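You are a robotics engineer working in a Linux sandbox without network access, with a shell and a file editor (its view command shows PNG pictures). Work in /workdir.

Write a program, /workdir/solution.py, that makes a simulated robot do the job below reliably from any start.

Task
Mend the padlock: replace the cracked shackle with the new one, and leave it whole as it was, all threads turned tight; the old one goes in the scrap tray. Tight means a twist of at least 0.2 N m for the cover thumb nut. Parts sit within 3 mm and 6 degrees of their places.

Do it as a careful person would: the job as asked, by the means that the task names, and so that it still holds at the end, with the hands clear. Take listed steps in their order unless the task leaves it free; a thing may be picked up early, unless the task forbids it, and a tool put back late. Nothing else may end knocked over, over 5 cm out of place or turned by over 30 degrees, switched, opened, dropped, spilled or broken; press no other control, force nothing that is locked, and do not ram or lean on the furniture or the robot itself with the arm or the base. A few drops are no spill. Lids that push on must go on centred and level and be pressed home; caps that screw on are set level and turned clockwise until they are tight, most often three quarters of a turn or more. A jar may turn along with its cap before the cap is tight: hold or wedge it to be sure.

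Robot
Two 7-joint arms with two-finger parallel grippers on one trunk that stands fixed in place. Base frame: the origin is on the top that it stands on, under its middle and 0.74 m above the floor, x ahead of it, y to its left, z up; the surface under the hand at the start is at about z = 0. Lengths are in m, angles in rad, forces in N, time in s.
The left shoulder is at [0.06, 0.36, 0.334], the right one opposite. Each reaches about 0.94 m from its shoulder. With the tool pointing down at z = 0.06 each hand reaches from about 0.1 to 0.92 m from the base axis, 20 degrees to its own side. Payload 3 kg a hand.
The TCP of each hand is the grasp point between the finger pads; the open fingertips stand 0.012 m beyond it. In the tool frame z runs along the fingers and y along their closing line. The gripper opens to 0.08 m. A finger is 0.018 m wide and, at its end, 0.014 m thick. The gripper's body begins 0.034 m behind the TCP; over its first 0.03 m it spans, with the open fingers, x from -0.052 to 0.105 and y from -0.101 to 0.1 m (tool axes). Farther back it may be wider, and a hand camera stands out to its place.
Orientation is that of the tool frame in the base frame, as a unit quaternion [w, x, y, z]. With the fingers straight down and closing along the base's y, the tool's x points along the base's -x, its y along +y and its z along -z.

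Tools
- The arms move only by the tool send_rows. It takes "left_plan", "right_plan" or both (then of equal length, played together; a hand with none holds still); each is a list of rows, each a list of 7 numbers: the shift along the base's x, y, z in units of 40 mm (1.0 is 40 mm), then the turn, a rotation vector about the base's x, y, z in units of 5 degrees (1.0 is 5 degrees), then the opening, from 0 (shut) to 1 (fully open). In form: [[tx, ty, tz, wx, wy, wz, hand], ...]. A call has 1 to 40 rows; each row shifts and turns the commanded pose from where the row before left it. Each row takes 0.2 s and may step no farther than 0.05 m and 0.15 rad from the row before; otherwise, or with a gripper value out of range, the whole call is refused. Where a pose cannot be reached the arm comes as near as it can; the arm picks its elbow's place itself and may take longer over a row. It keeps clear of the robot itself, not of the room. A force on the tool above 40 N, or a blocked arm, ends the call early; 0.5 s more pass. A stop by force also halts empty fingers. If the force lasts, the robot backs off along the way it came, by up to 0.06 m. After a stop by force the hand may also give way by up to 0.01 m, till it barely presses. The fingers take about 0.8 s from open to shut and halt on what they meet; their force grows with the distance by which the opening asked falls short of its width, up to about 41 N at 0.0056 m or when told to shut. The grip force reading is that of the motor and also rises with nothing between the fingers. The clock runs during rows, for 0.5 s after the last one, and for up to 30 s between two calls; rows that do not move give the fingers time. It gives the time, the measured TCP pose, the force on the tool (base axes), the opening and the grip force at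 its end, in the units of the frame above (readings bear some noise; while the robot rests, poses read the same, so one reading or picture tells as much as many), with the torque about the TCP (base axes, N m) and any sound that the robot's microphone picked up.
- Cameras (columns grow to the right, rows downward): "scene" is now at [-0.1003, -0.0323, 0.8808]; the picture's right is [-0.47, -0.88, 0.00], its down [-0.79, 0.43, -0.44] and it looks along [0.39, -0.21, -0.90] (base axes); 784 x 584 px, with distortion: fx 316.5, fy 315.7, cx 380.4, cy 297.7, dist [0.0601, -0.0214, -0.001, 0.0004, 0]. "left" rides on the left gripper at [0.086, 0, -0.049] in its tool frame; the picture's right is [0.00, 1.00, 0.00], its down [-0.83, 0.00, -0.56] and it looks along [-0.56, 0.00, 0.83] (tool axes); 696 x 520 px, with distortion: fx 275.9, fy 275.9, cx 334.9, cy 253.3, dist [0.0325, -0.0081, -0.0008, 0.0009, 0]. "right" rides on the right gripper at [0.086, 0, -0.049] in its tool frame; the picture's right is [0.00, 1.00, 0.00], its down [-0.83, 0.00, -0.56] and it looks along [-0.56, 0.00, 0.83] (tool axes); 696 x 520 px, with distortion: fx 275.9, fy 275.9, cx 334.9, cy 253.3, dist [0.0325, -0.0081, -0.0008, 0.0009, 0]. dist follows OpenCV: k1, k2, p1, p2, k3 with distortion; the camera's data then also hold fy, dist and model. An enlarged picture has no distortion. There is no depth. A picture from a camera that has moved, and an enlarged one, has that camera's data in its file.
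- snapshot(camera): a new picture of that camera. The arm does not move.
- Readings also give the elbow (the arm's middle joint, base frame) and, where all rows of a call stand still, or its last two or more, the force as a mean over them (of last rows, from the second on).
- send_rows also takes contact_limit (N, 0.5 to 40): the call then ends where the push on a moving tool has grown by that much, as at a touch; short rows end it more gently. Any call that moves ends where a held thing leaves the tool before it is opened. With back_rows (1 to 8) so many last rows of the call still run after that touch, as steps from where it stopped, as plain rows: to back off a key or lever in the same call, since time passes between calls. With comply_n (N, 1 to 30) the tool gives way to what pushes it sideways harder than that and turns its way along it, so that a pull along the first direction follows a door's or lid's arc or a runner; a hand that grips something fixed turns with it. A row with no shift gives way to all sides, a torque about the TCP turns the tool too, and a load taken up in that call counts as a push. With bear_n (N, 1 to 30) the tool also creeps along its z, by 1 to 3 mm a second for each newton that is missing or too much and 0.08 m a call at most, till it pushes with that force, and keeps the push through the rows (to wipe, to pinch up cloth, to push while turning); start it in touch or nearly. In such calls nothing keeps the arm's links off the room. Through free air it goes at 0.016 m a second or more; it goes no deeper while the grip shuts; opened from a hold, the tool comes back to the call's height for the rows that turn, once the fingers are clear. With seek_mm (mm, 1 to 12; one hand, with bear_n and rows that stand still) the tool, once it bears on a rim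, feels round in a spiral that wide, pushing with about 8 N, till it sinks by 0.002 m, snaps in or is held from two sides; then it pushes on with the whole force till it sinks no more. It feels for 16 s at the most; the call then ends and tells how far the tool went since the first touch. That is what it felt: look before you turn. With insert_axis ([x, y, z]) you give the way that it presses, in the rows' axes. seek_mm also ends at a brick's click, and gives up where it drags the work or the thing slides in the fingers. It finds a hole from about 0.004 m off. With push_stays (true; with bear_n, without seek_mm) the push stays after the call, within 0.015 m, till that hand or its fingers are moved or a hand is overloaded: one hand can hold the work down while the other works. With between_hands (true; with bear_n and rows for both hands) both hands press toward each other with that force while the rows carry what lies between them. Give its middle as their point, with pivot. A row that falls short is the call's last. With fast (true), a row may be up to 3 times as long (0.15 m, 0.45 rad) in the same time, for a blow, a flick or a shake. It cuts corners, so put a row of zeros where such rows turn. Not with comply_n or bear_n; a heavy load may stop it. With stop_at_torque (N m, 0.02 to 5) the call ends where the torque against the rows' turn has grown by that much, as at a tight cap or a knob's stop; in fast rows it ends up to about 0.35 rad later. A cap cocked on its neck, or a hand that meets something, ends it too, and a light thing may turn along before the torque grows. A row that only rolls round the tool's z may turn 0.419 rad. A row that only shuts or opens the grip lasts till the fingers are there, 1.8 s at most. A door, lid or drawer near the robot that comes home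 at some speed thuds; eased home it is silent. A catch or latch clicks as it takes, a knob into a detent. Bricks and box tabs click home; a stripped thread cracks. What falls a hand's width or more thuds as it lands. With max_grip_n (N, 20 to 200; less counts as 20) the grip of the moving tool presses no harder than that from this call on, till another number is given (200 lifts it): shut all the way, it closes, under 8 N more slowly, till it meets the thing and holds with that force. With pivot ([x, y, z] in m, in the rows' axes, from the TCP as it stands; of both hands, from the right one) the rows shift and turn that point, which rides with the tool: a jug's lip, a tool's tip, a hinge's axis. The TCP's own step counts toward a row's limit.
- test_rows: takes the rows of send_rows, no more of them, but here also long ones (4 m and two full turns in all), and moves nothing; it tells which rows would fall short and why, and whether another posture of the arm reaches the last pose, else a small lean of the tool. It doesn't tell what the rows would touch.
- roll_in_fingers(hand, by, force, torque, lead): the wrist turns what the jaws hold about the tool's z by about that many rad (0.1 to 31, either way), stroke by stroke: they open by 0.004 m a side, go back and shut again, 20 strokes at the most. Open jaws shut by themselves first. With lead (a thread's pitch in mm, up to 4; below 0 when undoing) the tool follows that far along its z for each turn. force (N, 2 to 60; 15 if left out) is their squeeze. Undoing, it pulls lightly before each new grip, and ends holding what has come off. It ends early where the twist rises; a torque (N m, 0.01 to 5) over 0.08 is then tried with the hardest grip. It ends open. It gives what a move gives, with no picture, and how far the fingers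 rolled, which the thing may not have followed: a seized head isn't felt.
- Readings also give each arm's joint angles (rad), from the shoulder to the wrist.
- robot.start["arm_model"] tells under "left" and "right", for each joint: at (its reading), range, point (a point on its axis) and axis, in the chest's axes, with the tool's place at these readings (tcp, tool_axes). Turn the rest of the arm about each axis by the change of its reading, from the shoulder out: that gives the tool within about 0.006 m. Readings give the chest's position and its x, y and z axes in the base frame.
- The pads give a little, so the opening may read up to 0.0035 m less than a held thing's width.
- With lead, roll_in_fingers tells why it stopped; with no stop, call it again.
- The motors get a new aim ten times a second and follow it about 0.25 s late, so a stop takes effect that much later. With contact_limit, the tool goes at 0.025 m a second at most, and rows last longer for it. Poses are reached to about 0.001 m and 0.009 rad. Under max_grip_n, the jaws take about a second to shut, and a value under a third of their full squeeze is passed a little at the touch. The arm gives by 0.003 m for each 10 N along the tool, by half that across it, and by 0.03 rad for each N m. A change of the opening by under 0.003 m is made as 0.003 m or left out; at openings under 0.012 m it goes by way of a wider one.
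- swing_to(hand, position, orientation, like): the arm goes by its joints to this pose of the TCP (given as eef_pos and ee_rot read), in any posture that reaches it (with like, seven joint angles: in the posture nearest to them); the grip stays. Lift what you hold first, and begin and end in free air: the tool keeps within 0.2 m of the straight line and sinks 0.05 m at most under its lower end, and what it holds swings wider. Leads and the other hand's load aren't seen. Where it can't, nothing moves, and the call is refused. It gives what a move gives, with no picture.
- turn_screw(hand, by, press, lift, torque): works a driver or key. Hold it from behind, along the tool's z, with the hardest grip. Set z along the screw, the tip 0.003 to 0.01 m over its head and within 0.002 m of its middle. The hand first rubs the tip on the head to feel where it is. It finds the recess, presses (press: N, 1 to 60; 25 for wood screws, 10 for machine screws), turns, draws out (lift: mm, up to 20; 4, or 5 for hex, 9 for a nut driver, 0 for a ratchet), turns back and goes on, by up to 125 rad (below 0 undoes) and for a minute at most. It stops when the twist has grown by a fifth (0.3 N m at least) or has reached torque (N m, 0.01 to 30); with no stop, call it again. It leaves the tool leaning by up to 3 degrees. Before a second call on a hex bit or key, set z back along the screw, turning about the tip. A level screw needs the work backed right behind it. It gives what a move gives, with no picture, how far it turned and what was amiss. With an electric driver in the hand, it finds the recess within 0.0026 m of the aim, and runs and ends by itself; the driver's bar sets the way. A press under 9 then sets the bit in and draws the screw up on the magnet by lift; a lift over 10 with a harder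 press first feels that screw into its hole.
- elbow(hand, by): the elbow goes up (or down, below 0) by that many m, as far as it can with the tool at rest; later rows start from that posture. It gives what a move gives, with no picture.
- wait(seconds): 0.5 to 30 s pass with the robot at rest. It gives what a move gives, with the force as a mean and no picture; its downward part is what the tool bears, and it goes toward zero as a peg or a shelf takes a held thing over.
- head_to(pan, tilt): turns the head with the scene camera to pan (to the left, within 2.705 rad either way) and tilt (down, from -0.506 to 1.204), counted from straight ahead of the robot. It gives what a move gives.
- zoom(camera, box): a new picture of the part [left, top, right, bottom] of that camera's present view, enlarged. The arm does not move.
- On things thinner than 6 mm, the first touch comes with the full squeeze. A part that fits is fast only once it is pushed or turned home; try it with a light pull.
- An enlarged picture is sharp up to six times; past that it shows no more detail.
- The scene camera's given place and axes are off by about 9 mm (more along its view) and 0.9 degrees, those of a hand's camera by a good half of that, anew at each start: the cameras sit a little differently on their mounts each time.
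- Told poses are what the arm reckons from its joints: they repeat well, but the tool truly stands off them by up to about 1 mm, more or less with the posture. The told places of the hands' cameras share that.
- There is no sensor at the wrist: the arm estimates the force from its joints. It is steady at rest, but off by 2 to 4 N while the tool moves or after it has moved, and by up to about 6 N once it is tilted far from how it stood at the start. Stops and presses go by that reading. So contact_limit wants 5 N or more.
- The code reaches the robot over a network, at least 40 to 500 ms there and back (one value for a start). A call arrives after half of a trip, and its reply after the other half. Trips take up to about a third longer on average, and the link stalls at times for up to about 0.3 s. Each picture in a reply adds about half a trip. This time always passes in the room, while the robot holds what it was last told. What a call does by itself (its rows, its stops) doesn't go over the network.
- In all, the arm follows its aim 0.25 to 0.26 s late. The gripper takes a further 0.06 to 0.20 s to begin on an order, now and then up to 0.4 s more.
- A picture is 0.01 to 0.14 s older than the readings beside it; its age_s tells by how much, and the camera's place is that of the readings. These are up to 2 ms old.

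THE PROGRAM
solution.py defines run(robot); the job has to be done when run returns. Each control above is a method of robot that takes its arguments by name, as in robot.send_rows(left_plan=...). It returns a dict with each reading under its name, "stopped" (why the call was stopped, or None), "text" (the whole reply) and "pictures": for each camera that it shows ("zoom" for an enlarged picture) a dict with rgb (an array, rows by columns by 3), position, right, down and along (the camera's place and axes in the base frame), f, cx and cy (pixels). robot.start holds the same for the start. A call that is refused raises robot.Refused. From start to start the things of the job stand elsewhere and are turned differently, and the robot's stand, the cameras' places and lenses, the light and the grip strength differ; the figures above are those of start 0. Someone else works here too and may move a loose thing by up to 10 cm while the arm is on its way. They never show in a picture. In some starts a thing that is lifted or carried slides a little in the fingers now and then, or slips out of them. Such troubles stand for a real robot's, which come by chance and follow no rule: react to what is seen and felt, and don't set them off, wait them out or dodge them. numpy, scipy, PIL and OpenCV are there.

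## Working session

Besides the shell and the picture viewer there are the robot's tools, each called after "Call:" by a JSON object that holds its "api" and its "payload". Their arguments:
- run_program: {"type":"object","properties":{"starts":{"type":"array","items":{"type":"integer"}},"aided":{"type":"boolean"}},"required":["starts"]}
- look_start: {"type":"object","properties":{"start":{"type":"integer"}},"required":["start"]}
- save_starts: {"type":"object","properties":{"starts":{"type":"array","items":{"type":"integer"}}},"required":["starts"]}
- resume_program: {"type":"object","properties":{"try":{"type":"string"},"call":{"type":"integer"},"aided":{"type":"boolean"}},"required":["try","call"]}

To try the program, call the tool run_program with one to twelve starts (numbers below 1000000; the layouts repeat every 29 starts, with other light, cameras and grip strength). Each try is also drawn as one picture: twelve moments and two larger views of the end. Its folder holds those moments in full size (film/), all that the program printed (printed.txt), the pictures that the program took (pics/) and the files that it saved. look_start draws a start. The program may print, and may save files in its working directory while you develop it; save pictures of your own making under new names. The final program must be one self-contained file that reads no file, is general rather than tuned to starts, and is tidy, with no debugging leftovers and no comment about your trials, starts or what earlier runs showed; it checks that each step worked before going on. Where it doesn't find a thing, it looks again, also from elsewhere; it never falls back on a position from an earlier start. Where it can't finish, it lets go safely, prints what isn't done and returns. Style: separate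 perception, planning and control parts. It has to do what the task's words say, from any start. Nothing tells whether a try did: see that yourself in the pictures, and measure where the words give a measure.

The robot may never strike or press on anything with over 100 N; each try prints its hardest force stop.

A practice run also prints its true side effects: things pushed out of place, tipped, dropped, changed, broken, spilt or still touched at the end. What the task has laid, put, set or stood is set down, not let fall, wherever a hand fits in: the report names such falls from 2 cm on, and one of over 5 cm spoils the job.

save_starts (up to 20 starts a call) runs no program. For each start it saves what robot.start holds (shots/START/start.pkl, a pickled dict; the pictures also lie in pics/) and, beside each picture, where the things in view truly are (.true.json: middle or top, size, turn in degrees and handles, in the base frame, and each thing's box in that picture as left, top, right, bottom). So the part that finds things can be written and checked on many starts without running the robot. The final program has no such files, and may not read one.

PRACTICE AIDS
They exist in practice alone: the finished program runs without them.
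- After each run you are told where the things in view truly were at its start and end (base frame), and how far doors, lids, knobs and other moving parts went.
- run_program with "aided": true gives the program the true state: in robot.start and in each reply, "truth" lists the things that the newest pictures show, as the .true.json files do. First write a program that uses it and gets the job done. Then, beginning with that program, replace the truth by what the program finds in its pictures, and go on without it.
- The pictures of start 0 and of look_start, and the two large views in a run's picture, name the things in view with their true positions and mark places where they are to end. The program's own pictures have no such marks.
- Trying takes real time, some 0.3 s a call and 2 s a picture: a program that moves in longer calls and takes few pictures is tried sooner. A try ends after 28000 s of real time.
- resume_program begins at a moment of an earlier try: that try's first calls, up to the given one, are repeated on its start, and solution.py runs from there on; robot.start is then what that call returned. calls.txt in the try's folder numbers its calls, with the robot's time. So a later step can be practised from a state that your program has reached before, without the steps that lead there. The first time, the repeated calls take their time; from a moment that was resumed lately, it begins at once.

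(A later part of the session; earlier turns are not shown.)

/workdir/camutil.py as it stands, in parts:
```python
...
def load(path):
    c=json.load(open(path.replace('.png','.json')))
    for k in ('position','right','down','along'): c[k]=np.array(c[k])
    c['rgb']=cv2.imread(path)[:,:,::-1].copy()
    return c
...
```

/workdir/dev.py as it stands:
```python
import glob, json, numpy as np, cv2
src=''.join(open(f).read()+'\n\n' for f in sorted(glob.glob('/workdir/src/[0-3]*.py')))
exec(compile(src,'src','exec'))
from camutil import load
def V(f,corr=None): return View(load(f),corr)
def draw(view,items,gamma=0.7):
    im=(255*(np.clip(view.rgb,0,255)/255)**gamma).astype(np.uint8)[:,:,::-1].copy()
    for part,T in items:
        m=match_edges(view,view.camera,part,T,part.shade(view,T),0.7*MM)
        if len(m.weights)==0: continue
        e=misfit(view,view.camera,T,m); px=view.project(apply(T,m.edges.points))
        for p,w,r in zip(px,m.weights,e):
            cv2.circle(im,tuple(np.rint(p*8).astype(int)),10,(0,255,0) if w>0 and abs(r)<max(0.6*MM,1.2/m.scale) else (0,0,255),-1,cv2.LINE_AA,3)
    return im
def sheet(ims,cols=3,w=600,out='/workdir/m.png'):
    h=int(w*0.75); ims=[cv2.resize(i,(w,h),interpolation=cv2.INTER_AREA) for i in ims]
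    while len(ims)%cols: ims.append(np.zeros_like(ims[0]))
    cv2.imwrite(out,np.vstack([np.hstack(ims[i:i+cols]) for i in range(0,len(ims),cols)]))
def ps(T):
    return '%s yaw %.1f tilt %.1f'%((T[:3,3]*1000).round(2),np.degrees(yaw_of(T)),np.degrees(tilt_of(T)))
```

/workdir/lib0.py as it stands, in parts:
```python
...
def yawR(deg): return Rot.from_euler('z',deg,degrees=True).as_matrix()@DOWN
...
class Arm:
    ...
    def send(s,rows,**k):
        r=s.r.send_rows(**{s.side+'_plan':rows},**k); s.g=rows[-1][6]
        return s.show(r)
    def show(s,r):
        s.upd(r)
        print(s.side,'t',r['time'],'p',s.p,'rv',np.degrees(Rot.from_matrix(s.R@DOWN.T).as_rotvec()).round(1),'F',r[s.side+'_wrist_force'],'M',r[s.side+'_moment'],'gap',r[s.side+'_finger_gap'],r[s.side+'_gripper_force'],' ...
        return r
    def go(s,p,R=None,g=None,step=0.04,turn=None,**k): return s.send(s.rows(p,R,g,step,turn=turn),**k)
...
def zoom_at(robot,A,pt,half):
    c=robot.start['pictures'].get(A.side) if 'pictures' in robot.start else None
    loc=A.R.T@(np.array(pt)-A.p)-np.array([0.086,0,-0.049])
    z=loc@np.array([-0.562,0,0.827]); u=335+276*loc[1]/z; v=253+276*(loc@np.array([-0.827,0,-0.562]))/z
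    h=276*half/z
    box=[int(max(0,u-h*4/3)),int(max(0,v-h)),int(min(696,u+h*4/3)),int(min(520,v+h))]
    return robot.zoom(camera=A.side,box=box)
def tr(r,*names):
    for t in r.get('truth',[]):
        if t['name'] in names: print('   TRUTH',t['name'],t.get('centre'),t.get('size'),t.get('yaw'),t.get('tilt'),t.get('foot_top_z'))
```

```bash
cd /workdir; cat solution.py; cat /tmp/t1.py; cat camutil.py mont.py; ls runs/011_start2 runs/011_start2/pics
```

```text
import numpy as np
from scipy.spatial.transform import Rotation as Rot
DOWN = np.diag([-1.,1.,-1.])
def yawR(deg): return Rot.from_euler('z',deg,degrees=True).as_matrix()@DOWN
def quatR(q): return Rot.from_quat([q[1],q[2],q[3],q[0]]).as_matrix()
class Arm:
    def __init__(s,robot,side):
        s.r=robot; s.side=side; s.upd(robot.start); s.g=min(1,robot.start[side+'_finger_gap']/0.08)
    def upd(s,r):
        s.last=r; s.p=np.array(r[s.side+'_eef_pos']); s.R=quatR(r[s.side+'_ee_rot'])
    def rows(s,p,R=None,g=None,step=0.04,astep=0.14,p0=None,R0=None,turn=None):
        p0=s.p if p0 is None else p0; R0=s.R if R0 is None else R0
        R=R0 if R is None else R; g=s.g if g is None else g
        d=np.array(p)-p0; w=Rot.from_matrix(R@R0.T).as_rotvec() if turn is None else np.array([0,0,np.radians(turn)])
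        n=int(max(1,np.ceil(np.linalg.norm(d)/step),np.ceil(np.linalg.norm(w)/astep)))
        return [[*(d/n/0.04).tolist(),*(np.degrees(w)/n/5).tolist(),g]]*n
    def send(s,rows,**k):
        r=s.r.send_rows(**{s.side+'_plan':rows},**k); s.g=rows[-1][6]
        return s.show(r)
    def show(s,r):
        s.upd(r)
        print(s.side,'t',r['time'],'p',s.p,'rv',np.degrees(Rot.from_matrix(s.R@DOWN.T).as_rotvec()).round(1),'F',r[s.side+'_wrist_force'],'M',r[s.side+'_moment'],'gap',r[s.side+'_finger_gap'],r[s.side+'_gripper_force'],'q',r[s.side+'_joint angles'],r['stopped'], [l for l in r['text'].split('head pan')[1].split('\n')[1:] if 'so far' not in l])
        return r
    def go(s,p,R=None,g=None,step=0.04,turn=None,**k): return s.send(s.rows(p,R,g,step,turn=turn),**k)
    def test(s,rows): return s.r.test_rows(**{s.side+'_plan':rows})

def zoom_at(robot,A,pt,half):
    c=robot.start['pictures'].get(A.side) if 'pictures' in robot.start else None
    loc=A.R.T@(np.array(pt)-A.p)-np.array([0.086,0,-0.049])
    z=loc@np.array([-0.562,0,0.827]); u=335+276*loc[1]/z; v=253+276*(loc@np.array([-0.827,0,-0.562]))/z
    h=276*half/z
    box=[int(max(0,u-h*4/3)),int(max(0,v-h)),int(min(696,u+h*4/3)),int(min(520,v+h))]
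    return robot.zoom(camera=A.side,box=box)
def tr(r,*names):
    for t in r.get('truth',[]):
        if t['name'] in names: print('   TRUTH',t['name'],t.get('centre'),t.get('size'),t.get('yaw'),t.get('tilt'),t.get('foot_top_z'))
def run(robot):
    robot.head_to(pan=0.0, tilt=1.2)
    robot.zoom(camera='scene',box=[255,215,515,410])
    robot.zoom(camera='scene',box=[270,270,420,385])
    T={t['name']:t for t in robot.start['truth']}
    S=T['new shackle']; print(S)
    L=Arm(robot,'left'); R=Arm(robot,'right')
    def go(A,p,yaw=None): return A.send(A.rows(p,None if yaw is None else yawR(yaw),step=0.048,astep=0.148)+[[0,0,0,0,0,0,A.g]])
    go(L,[L.p[0],L.p[1],0.32]); go(R,[R.p[0],R.p[1],0.32])
    go(L,[0.40,0.50,0.32]); go(L,[0.25,0.78,0.30],60)
    go(R,[0.40,-0.2,0.32],20); go(R,[0.23,0.0,0.30],20)
    for p,yaw in (([0.165,-0.03,0.11],10),([0.165,-0.03,0.17],90),([0.165,-0.03,0.10],170),([0.16,-0.03,0.075],90)):
        go(R,p,yaw); zoom_at(robot,R,[0.162,-0.03,0.035],0.055)
    c=np.array(S['centre'])
    go(R,[0.18,0.03,0.13],90)
    for yaw in (50,130):
        go(R,[min(max(c[0],0.14),0.22),min(c[1],0.15),0.13],yaw); r=zoom_at(robot,R,c,0.06); tr(r,'new shackle')
    go(R,[0.19,0.08,0.13],90)
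    a=np.radians(S['yaw']+90); X=np.array([np.cos(a),np.sin(a),0])
    for name,off,dy in (('across',0.015,0),('apex',0.039,90)):
        for k in (-360,-180,0,180):
            yaw=S['yaw']+90+dy+k
            if not -100<=yaw<=230: continue
            tgt=c+X*off; tgt[2]=0.024; up=tgt+[0,0,0.07]
            rows=R.rows(up,turn=yaw-90,step=0.05,astep=0.3)+R.rows(tgt,p0=up,step=0.025)
            print('TEST',name,yaw,tgt.round(3),len(rows),R.test(rows)['text'][:200])
    for i in range(4): R.send([[0.3/40,0,0,0,0,0,1]])
    for i in range(4): R.send([[-0.3/40,0,0,0,0,0,1]])
import sys; sys.path.insert(0,'/workdir')
from dev import *
from scipy.optimize import least_squares
import pickle,time
sets={'1L':[f'/workdir/runs/007_start1/pics/{n}_zoom.png' for n in ('011','015','020','029')]}
for s in (2,16,17,19,21,26): sets[s]=sorted(glob.glob(f'/workdir/runs/011_start{s}/pics/*_zoom.png'))[2:6]
out={};ims=[]
for k,files in sets.items():
    t0=time.time()
    views=[V(f) for f in files]; cents=[]
    for v in views:
        sc,T=search_part(v,NUT,(0.12,-0.06),(0.18,0),0.035,1)[0]
        f=fit_part([v],NUT,T,np.array([.02,.02,.01,1e-3,1e-3,1e-4]))
        cents.append(f.pose[:3,3]); print('   ',round(sc,2),ps(f.pose),round(f.support,2))
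    def res(x): return np.concatenate([(apply(v.told@twist(x[:6])@inverse(v.told),c)-[*x[6:],0.048])/0.0007 for v,c in zip(views,cents)]+[x[:3]/0.005,x[3:6]/0.01])
    x=least_squares(res,[0]*6+[0.147,-0.03],x_scale=0.001).x
    C=twist(x[:6]); views=[V(f,C) for f in files]; nut=pose([*x[6:],0.048])
    D,nut,cover,sup=calibrate(views,nut,nut@inverse(SEAT[NUT])@SEAT[COVER])
    C=C@D; out[k]=C
    print(k,(C[:3,3]*1000).round(2),np.degrees(Rotation.from_matrix(C[:3,:3]).as_rotvec()).round(2),'nut',ps(nut),'cover',ps(cover),np.round(sup,2),round(time.time()-t0,1))
    views=[V(f,C) for f in files]
    for v in views:
        a=fit_part([v],NUT,nut,np.array([.02,.02,.01,1e-3,1e-3,1e-4]),REACHES[3:]); b=fit_part([v],COVER,cover,FREE,REACHES[3:])
        print('      res',((a.pose-nut)[:3,3]*1000).round(2),((b.pose-cover)[:3,3]*1000).round(2),np.degrees([yaw_of(b.pose),tilt_of(b.pose)]).round(2))
    if k in('1L',2,21): ims+=[draw(v,[(NUT,nut),(COVER,cover)]) for v in views[:3]]
pickle.dump(out,open('/tmp/cal.pkl','wb')); sheet(ims)
import json, numpy as np, cv2
def load(path):
    c=json.load(open(path.replace('.png','.json')))
    for k in ('position','right','down','along'): c[k]=np.array(c[k])
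    c['rgb']=cv2.imread(path)[:,:,::-1].copy()
    return c
def ray(c,u,v):
    K=np.array([[c['f'],0,c['cx']],[0,c.get('fy',c['f']),c['cy']],[0,0,1]])
    x,y=cv2.undistortPoints(np.array([[[u,v]]],float),K,np.array(c.get('dist',[0]*5),float))[0,0]
    return x*c['right']+y*c['down']+c['along']
def hit(c,u,v,val,ax=2):
    d=ray(c,u,v); return c['position']+d*(val-c['position'][ax])/d[ax]
import sys
from PIL import Image, ImageDraw
def mont(files,out,cols=3,w=600):
    ims=[Image.open(f).convert('RGB') for f in files]
    h=int(w*ims[0].height/ims[0].width)
    M=Image.new('RGB',(w*cols,h*((len(ims)+cols-1)//cols)))
    for i,im in enumerate(ims):
        im=im.resize((w,int(w*im.height/im.width)),Image.LANCZOS); ImageDraw.Draw(im).text((3,3),files[i][-28:],fill=(255,255,0))
        M.paste(im,(w*(i%cols),h*(i//cols)))
    M.save(out)
if __name__=='__main__': mont(sys.argv[4:],sys.argv[1],int(sys.argv[2]),int(sys.argv[3]))
runs/011_start2:
calls.txt
film
film.png
pics
printed.txt
solution.py

runs/011_start2/pics:
000_left.json
000_left.png
000_right.json
000_right.png
000_scene.json
000_scene.png
002_zoom.json
002_zoom.png
003_zoom.json
003_zoom.png
013_zoom.json
013_zoom.png
015_zoom.json
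015_zoom.png
018_zoom.json
018_zoom.png
020_zoom.json
020_zoom.png
024_zoom.json
024_zoom.png
026_zoom.json
026_zoom.png
```

View /workdir/start0/pics/000_scene.png

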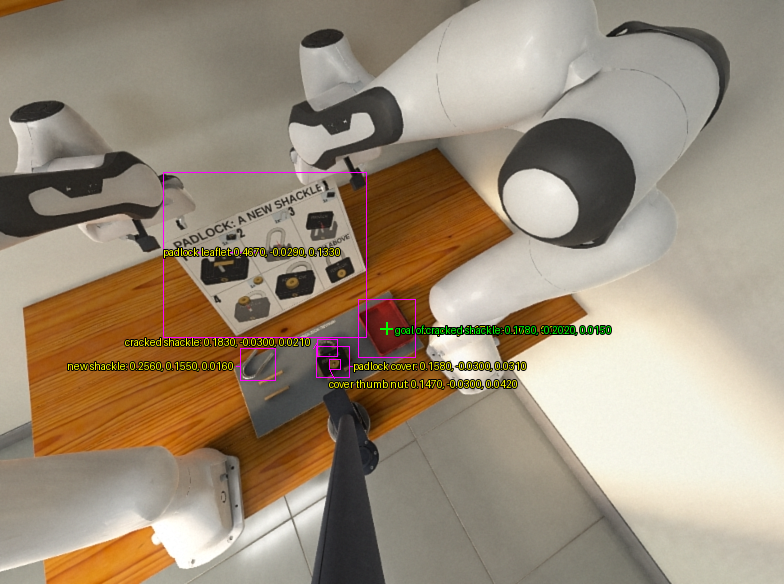

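```bash
cd /workdir; python mont.py m.png 4 450 $(for s in 2 17 21 26; do for n in 013 015 018 020; do echo runs/011_start$s/pics/${n}_zoom.png; done; done); python mont.py m2.png 4 450 $(for s in 2 16 17 19 21 26; do for n in 024 026; do echo runs/011_start$s/pics/${n}_zoom.png; done; done)
```

```text
(no output)
```

View /workdir/m.png

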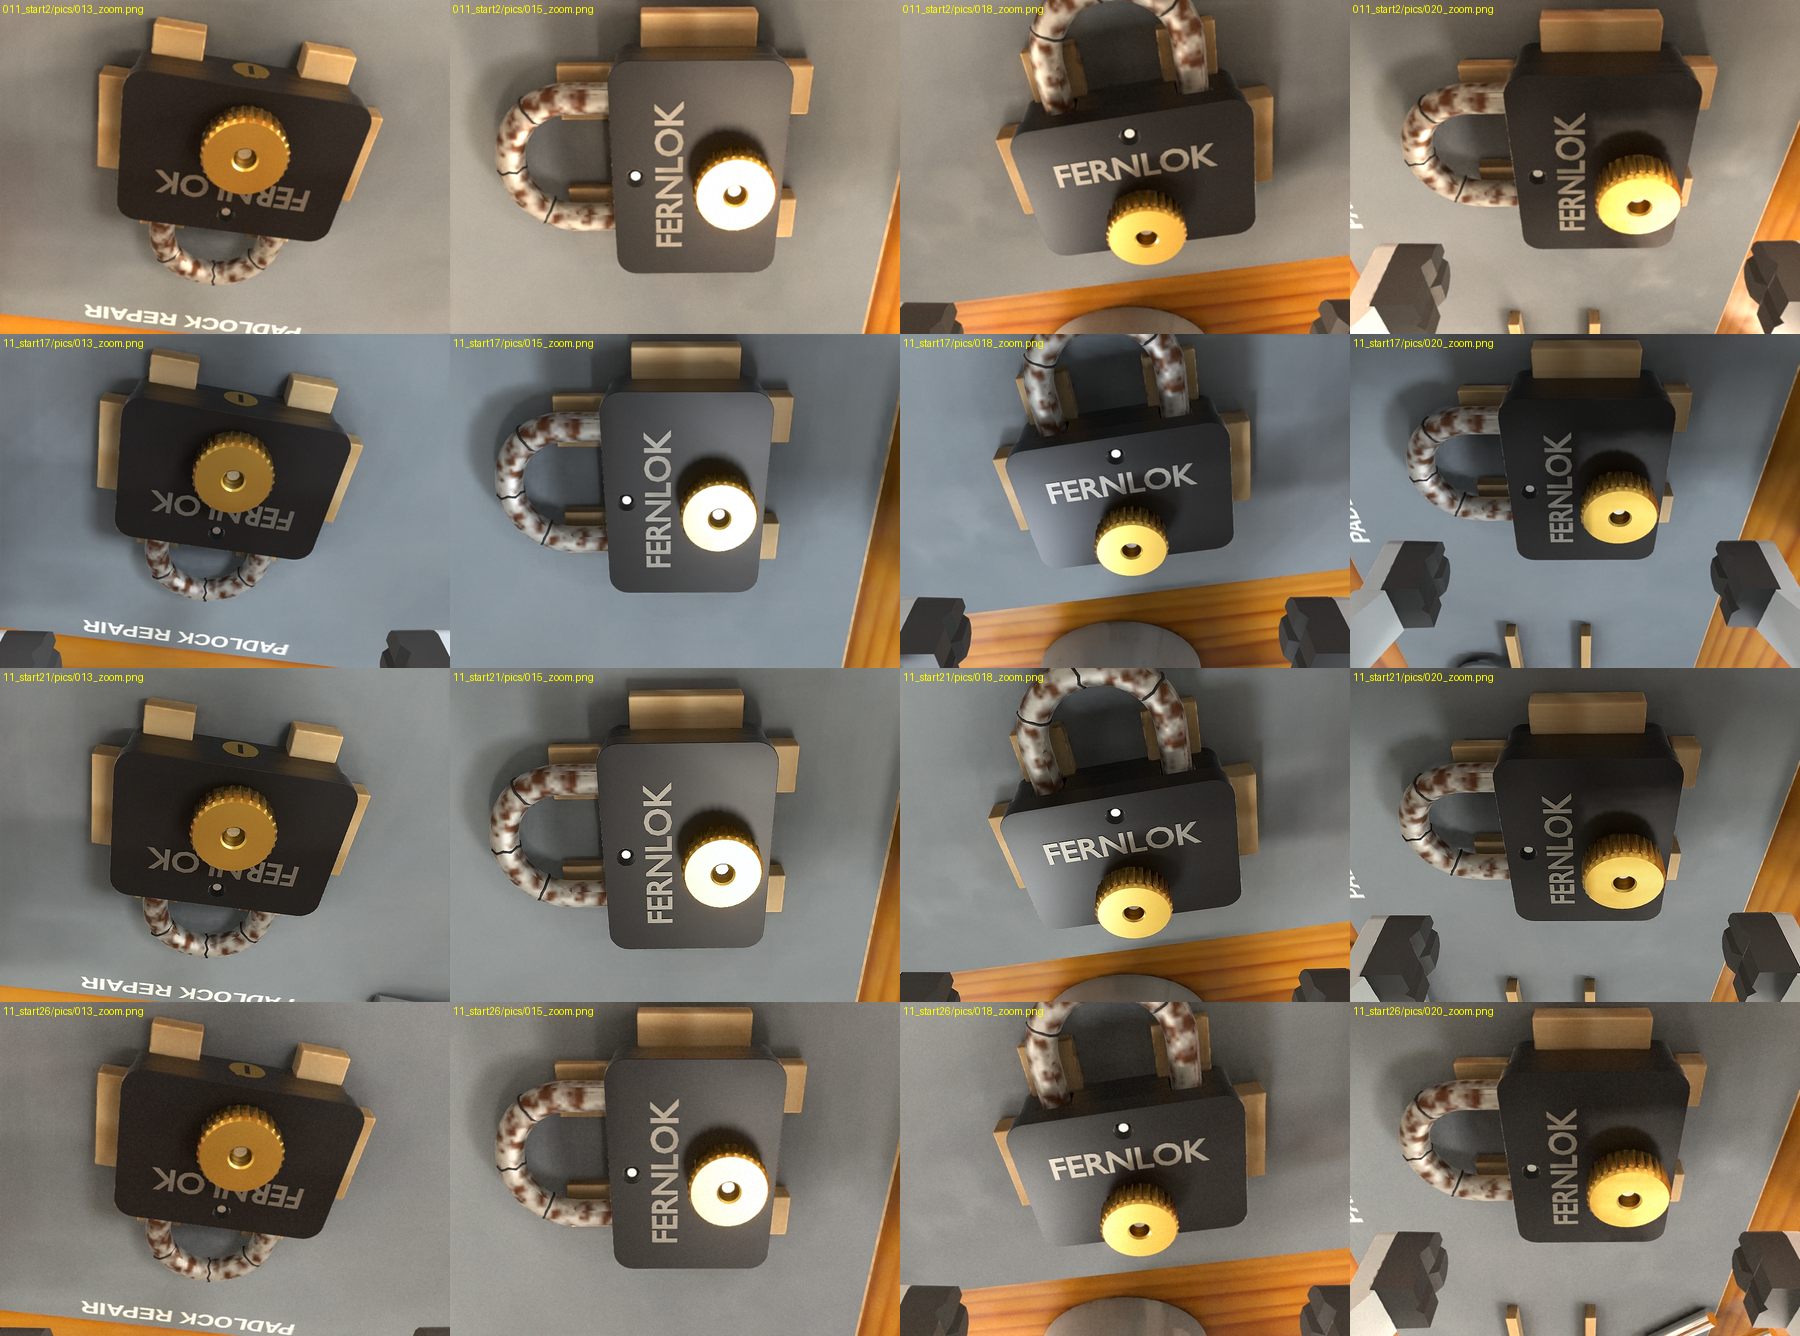

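View /workdir/m2.png

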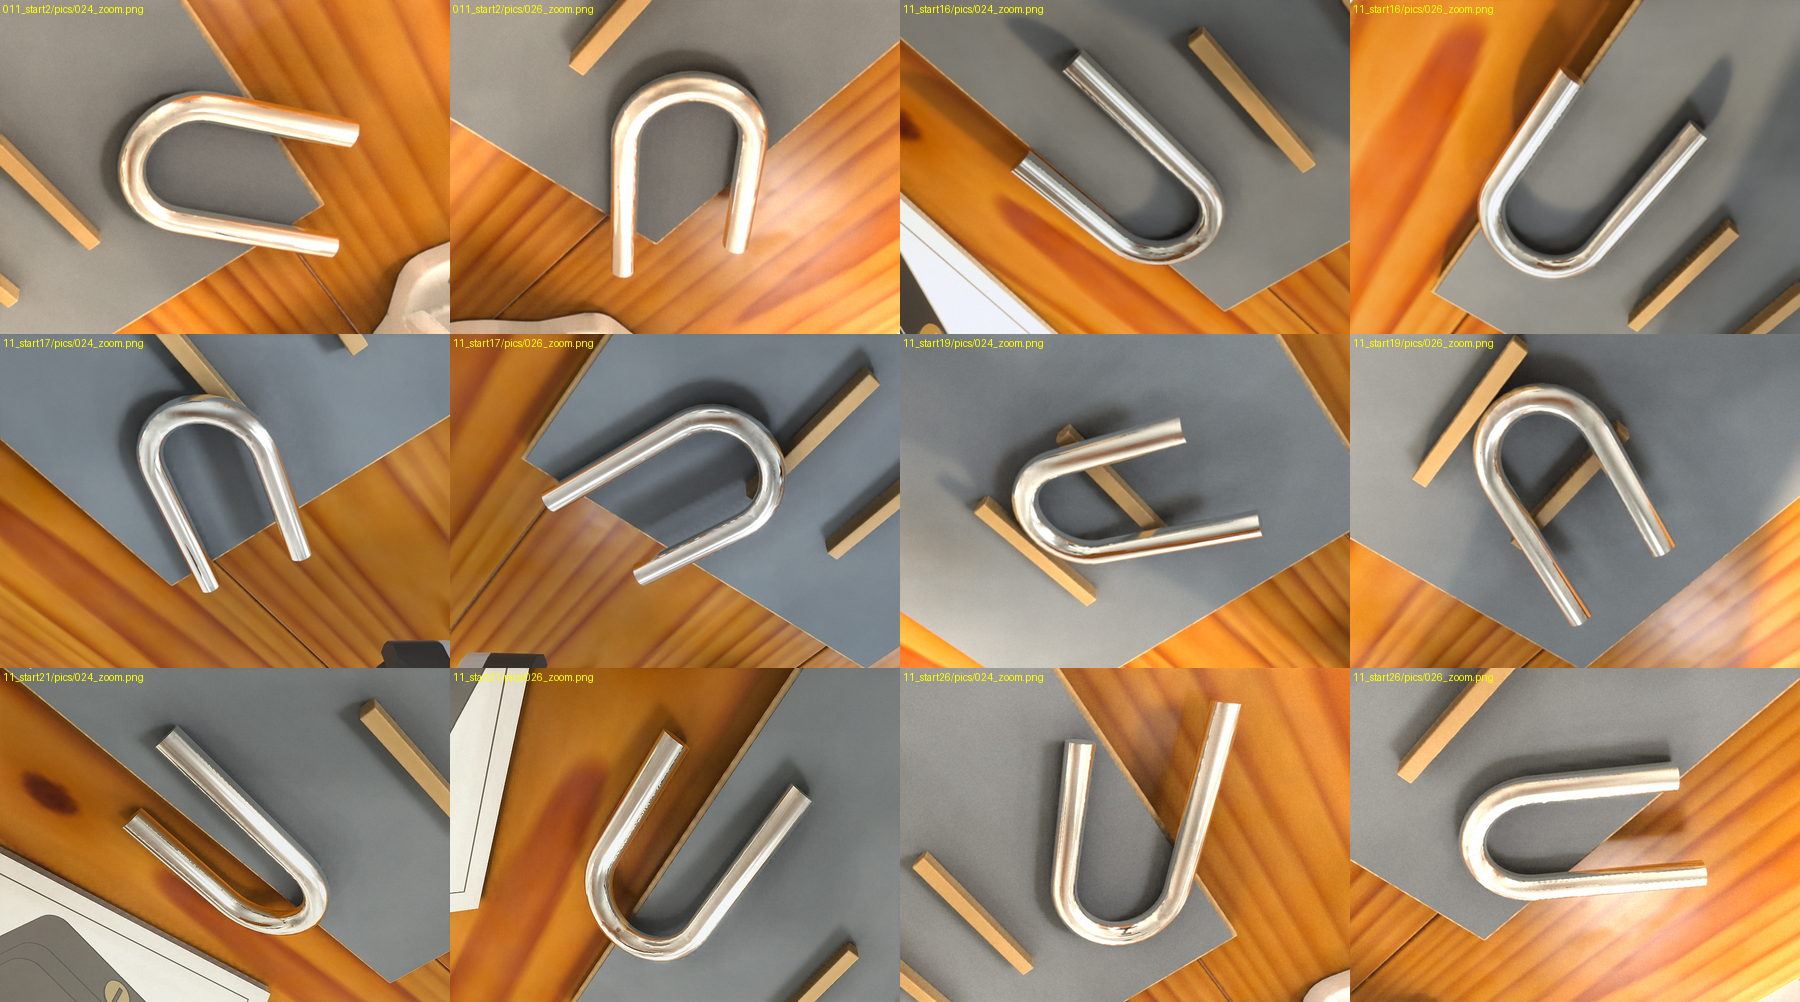

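```bash
cd /workdir; tail -25 runs/010_start1/calls.txt; sed -n '/^def run/,$p' runs/010_start1/solution.py; grep TRUTH runs/010_start1/printed.txt | tail -12; python -c "
import json,glob
f=sorted(glob.glob('shots/1/**/*scene*.true.json',recursive=True))[0]
for t in json.load(open(f)): print(t)
" | cut -c1-300
```

```text
52 244.5 s send_rows
53 245.5 s send_rows
54 245.6 s zoom
55 246.9 s send_rows
56 247.0 s zoom
57 250.1 s send_rows
58 250.2 s zoom
59 253.2 s send_rows
60 256.4 s send_rows
61 258.0 s send_rows
62 258.1 s zoom
63 260.6 s send_rows
64 260.7 s snapshot
65 263.3 s send_rows
66 266.7 s send_rows
67 266.8 s snapshot
68 267.8 s send_rows
69 268.8 s send_rows
70 268.9 s snapshot
71 270.6 s send_rows
72 270.7 s zoom
73 273.8 s send_rows
74 273.8 s zoom
75 276.7 s send_rows
76 276.8 s zoom
def run(robot):
    L=Arm(robot,'left'); R=Arm(robot,'right'); L.g=0
    L.go(L.p+[0,0,0.008],step=0.004,max_grip_n=25)
    zoom_at(robot,L,L.p-[0,0,0.008],0.03)
    L.go([0.15,-0.105,0.068],yawR(-80),step=0.02)
    L.go([0.15,-0.112,0.034],yawR(-80),step=0.01)
    L.go([0.15,-0.112,0.020],yawR(-80),step=0.002,contact_limit=6)
    tr(zoom_at(robot,L,L.p-[0,0,0.008],0.03),'cover thumb nut','padlock repair board','padlock case')
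    L.go(L.p,g=0.5)
    L.go(L.p+[0,0,0.07])
    tr(zoom_at(robot,L,[0.15,-0.112,0.02],0.04),'cover thumb nut')
    L.go([0.159,-0.03,0.11],yawR(-90),g=0.85)
    zoom_at(robot,L,[0.165,-0.03,0.035],0.055)
    L.go([0.159,-0.03,0.05],step=0.02)
    L.go([0.159,-0.03,0.0405],step=0.003,contact_limit=6)
    L.send([[0,0,0,0,0,0,0]]*3,max_grip_n=40)
    zoom_at(robot,L,[0.159,-0.03,0.035],0.05)
    L.go(L.p+[0,0,0.025],step=0.004)
    tr(zoom_at(robot,L,L.p-[0,0,0.008],0.05),'padlock cover','padlock case')
    L.go([0.22,0.04,0.066],yawR(-20),step=0.02)
    L.go([0.235,0.045,0.032],yawR(0),step=0.02)
    L.go([0.235,0.045,0.018],step=0.002,contact_limit=6)
    L.go(L.p,g=0.85)
    L.go(L.p+[0,0,0.08])
    tr(zoom_at(robot,L,[0.235,0.045,0.018],0.055),'padlock cover','padlock case')
    for yaw in (0,-90):
        L.go([0.175,-0.03,0.11],yawR(yaw),g=0.9)
        zoom_at(robot,L,[0.178,-0.03,0.027],0.06)
    L.go([0.199,-0.03,0.06],yawR(0),g=0.9)
    L.go([0.199,-0.03,0.029],step=0.003,contact_limit=6)
    L.send([[0,0,0,0,0,0,0]]*3,max_grip_n=60)
    zoom_at(robot,L,[0.185,-0.03,0.021],0.06)
    L.go(L.p+[0,0,0.036],step=0.004)
    tr(robot.snapshot(camera='left'),'cracked shackle','padlock case')
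    L.go([0.194,-0.202,0.065],step=0.02)
    L.go([0.194,-0.202,0.025],step=0.003,contact_limit=6)
    tr(robot.snapshot(camera='left'),'cracked shackle','scrap tray')
    L.go(L.p,g=0.85)
    L.go(L.p+[0,0,0.08])
    tr(robot.snapshot(camera='left'),'cracked shackle','scrap tray')
    for yaw in (0,-90,-175):
        L.go([0.165,-0.03,0.10],yawR(yaw),g=1)
        tr(zoom_at(robot,L,[0.16,-0.03,0.027],0.05),'padlock case')
   TRUTH padlock case [0.159, -0.03, 0.028] [0.074, 0.054, 0.033] -90.0 0 [0.011, 0.044]
   TRUTH padlock cover [0.235, 0.046, 0.015] [0.076, 0.056, 0.008] 0.0 0 [0.011, 0.019]
   TRUTH padlock case [0.159, -0.03, 0.028] [0.074, 0.054, 0.033] -90.0 0 [0.011, 0.044]
   TRUTH cracked shackle [0.182, -0.03, 0.057] [0.058, 0.092, 0.014] -90.0 0 [0.05, 0.064]
   TRUTH padlock case [0.158, -0.03, 0.028] [0.074, 0.054, 0.033] -90.0 0 [0.011, 0.044]
   TRUTH cracked shackle [0.178, -0.202, 0.02] [0.058, 0.092, 0.014] -90.0 0 [0.013, 0.027]
   TRUTH scrap tray [0.178, -0.202, 0.023] [0.11, 0.14, 0.024] -90.0 0 [0.011, 0.035]
   TRUTH cracked shackle [0.178, -0.202, 0.02] [0.058, 0.092, 0.014] -90.0 0 [0.013, 0.027]
   TRUTH scrap tray [0.178, -0.202, 0.023] [0.11, 0.14, 0.024] -90.0 0 [0.011, 0.035]
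   TRUTH padlock case [0.158, -0.03, 0.028] [0.074, 0.054, 0.033] -90.0 0 [0.011, 0.044]
   TRUTH padlock case [0.158, -0.03, 0.028] [0.074, 0.054, 0.033] -90.0 0 [0.011, 0.044]
   TRUTH padlock case [0.158, -0.03, 0.028] [0.074, 0.054, 0.033] -90.0 0 [0.011, 0.044]
time_s
things
```

```bash
cd /workdir; python mont.py m.png 4 450 $(for n in 041_zoom 045_zoom 048_zoom 051_zoom 055_zoom 057_zoom 064_zoom 066_zoom 068_zoom 073_zoom 075_zoom 078_left 081_left 084_zoom 086_zoom 088_zoom; do echo runs/010_start1/pics/${n}.png; done)
```

```text
Traceback (most recent call last):
  File "/workdir/mont.py", line 11, in <module>
    if __name__=='__main__': mont(sys.argv[4:],sys.argv[1],int(sys.argv[2]),int(sys.argv[3]))
                             ~~~~^^^^^^^^^^^^^^^^^^^^^^^^^^^^^^^^^^^^^^^^^^^^^^^^^^^^^^^^^^^^
  File "/workdir/mont.py", line 4, in mont
    ims=[Image.open(f).convert('RGB') for f in files]
         ~~~~~~~~~~^^^
FileNotFoundError: [Errno 2] No such file or directory: 'runs/010_start1/pics/075_zoom.png'
```

View /workdir/m.png

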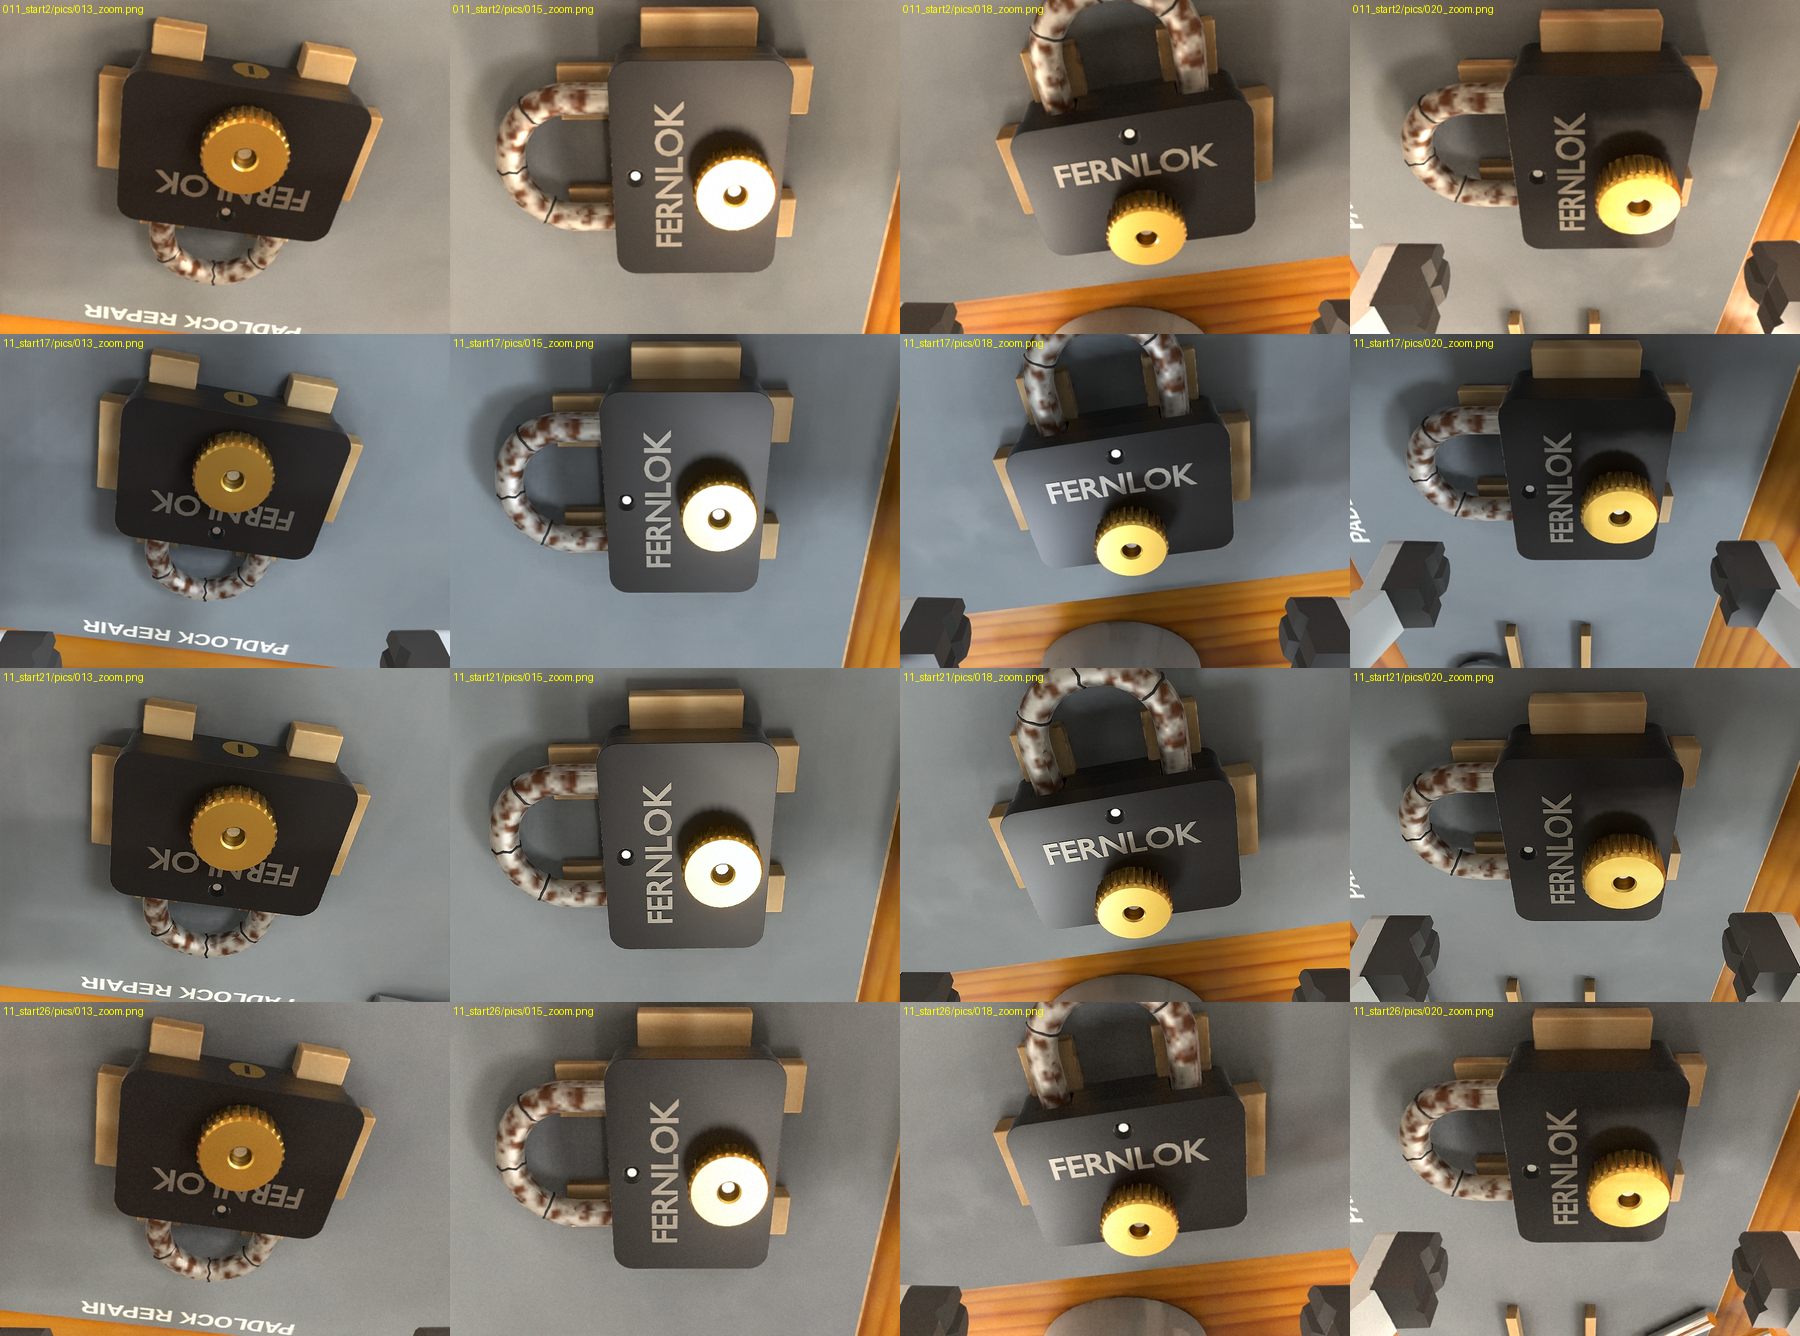

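```bash
cd /workdir; python mont.py m.png 4 400 $(ls runs/010_start1/pics/*.png | grep -v 000_ | tail -16) && python -c "
import json,glob
f=sorted(glob.glob('shots/1/**/*scene*.true.json',recursive=True))[0]
for t in json.load(open(f))['things']: print(t)
" | cut -c1-260
```

```text
{'name': 'new shackle', 'centre': [0.14, 0.111, 0.02], 'size': [0.058, 0.092, 0.014], 'yaw': 31.0, 'tilt': 10, 'foot_top_z': [0.008, 0.032], 'box': [350, 314, 389, 341]}
{'name': 'padlock cover', 'centre': [0.158, -0.03, 0.031], 'size': [0.076, 0.056, 0.008], 'yaw': -90.0, 'tilt': 0, 'foot_top_z': [0.027, 0.035], 'box': [409, 321, 444, 351]}
{'name': 'cover thumb nut', 'centre': [0.147, -0.03, 0.042], 'size': [0.026, 0.026, 0.013], 'yaw': -90.0, 'tilt': 0, 'foot_top_z': [0.035, 0.048], 'box': [420, 333, 432, 345]}
{'name': 'cracked shackle', 'centre': [0.183, -0.03, 0.021], 'size': [0.058, 0.092, 0.014], 'yaw': -90.0, 'tilt': 0, 'foot_top_z': [0.014, 0.028], 'box': [419, 310, 441, 327]}
{'name': 'mend scrap', 'top': [0.178, -0.202, 0.015], 'size': [0.104, 0.134], 'yaw': -90.0}
{'name': 'padlock leaflet', 'centre': [0.437, -0.081, 0.133], 'size': [0.42, 0.193, 0.265], 'yaw': -86.0, 'tilt': 0, 'foot_top_z': [0.0, 0.265], 'box': [384, 143, 607, 294]}
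```

View /workdir/m.png

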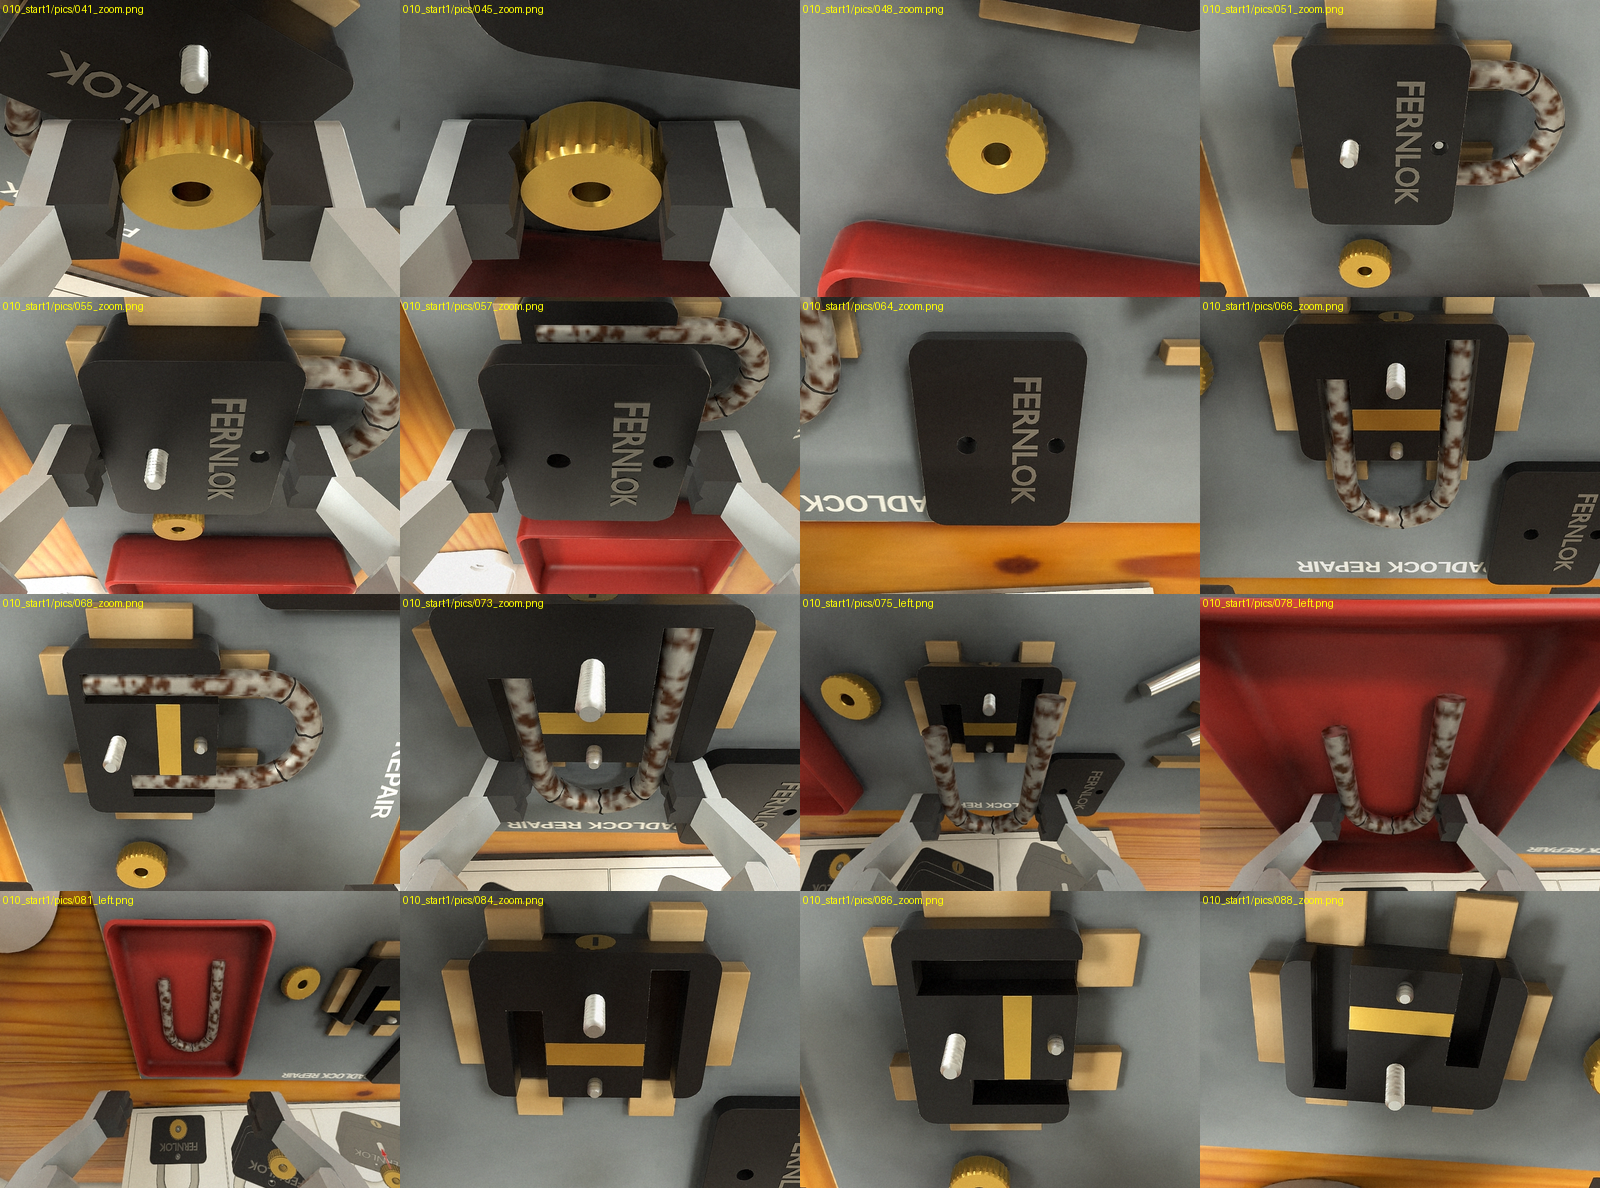

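```bash
cd /workdir; cat > /tmp/e1.py <<'EOF'
def run(robot):
    L=Arm(robot,'left'); L.g=1
    L.go([0.20,0.0,0.10],yawR(-90))
    L.go([0.235,0.046,0.06],yawR(0),g=0.9)
    L.go([0.235,0.046,0.035],yawR(0),g=0.9)
    L.go([0.235,0.046,0.025],step=0.003,contact_limit=6)
    L.send([[0,0,0,0,0,0,0]]*3,max_grip_n=50)
    L.go(L.p+[0,0,0.04],step=0.008)
    tr(zoom_at(robot,L,L.p-[0,0,0.008],0.05),'padlock cover','padlock case')
    L.go([0.159,-0.03,0.066],yawR(-90),step=0.02)
    L.go([0.159,-0.03,0.061],yawR(-90),step=0.02)
    tr(zoom_at(robot,L,L.p-[0,0,0.012],0.05),'padlock cover','padlock case')
    L.go([0.159,-0.03,0.036],step=0.002,contact_limit=6)
    tr(zoom_at(robot,L,L.p-[0,0,0.008],0.05),'padlock cover','padlock case')
    L.send([[0,0,0,0,0,0,0]]*4,bear_n=10)
    tr(zoom_at(robot,L,L.p-[0,0,0.008],0.05),'padlock cover','padlock case')
    L.go(L.p,g=0.85)
    L.go(L.p+[0,0,0.07])
    tr(zoom_at(robot,L,[0.16,-0.03,0.035],0.055),'padlock cover','padlock case','cover thumb nut')
    L.go([0.15,-0.112,0.06],yawR(-90),g=0.55)
    L.go([0.15,-0.112,0.035],yawR(-90),g=0.55)
    L.go([0.15,-0.112,0.026],step=0.003,contact_limit=6)
    L.send([[0,0,0,0,0,0,0]]*3,max_grip_n=30)
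    L.go(L.p+[0,0,0.04],step=0.008)
    L.go([0.147,-0.03,0.066],yawR(-90),step=0.02)
    L.go([0.147,-0.03,0.063],yawR(-90),step=0.02)
    tr(zoom_at(robot,L,L.p-[0,0,0.012],0.03),'cover thumb nut','padlock case')
    L.go([0.147,-0.03,0.052],step=0.001,contact_limit=5)
    tr(zoom_at(robot,L,L.p-[0,0,0.012],0.03),'cover thumb nut','padlock case')
    r=L.show(robot.roll_in_fingers(hand='left',by=6,lead=1.0,force=20,torque=0.35)); print(r['text'])
    tr(zoom_at(robot,L,L.p-[0,0,0.012],0.03),'cover thumb nut','padlock case')
EOF
cat lib0.py /tmp/e1.py > solution.py
```

```text
(no output)
```

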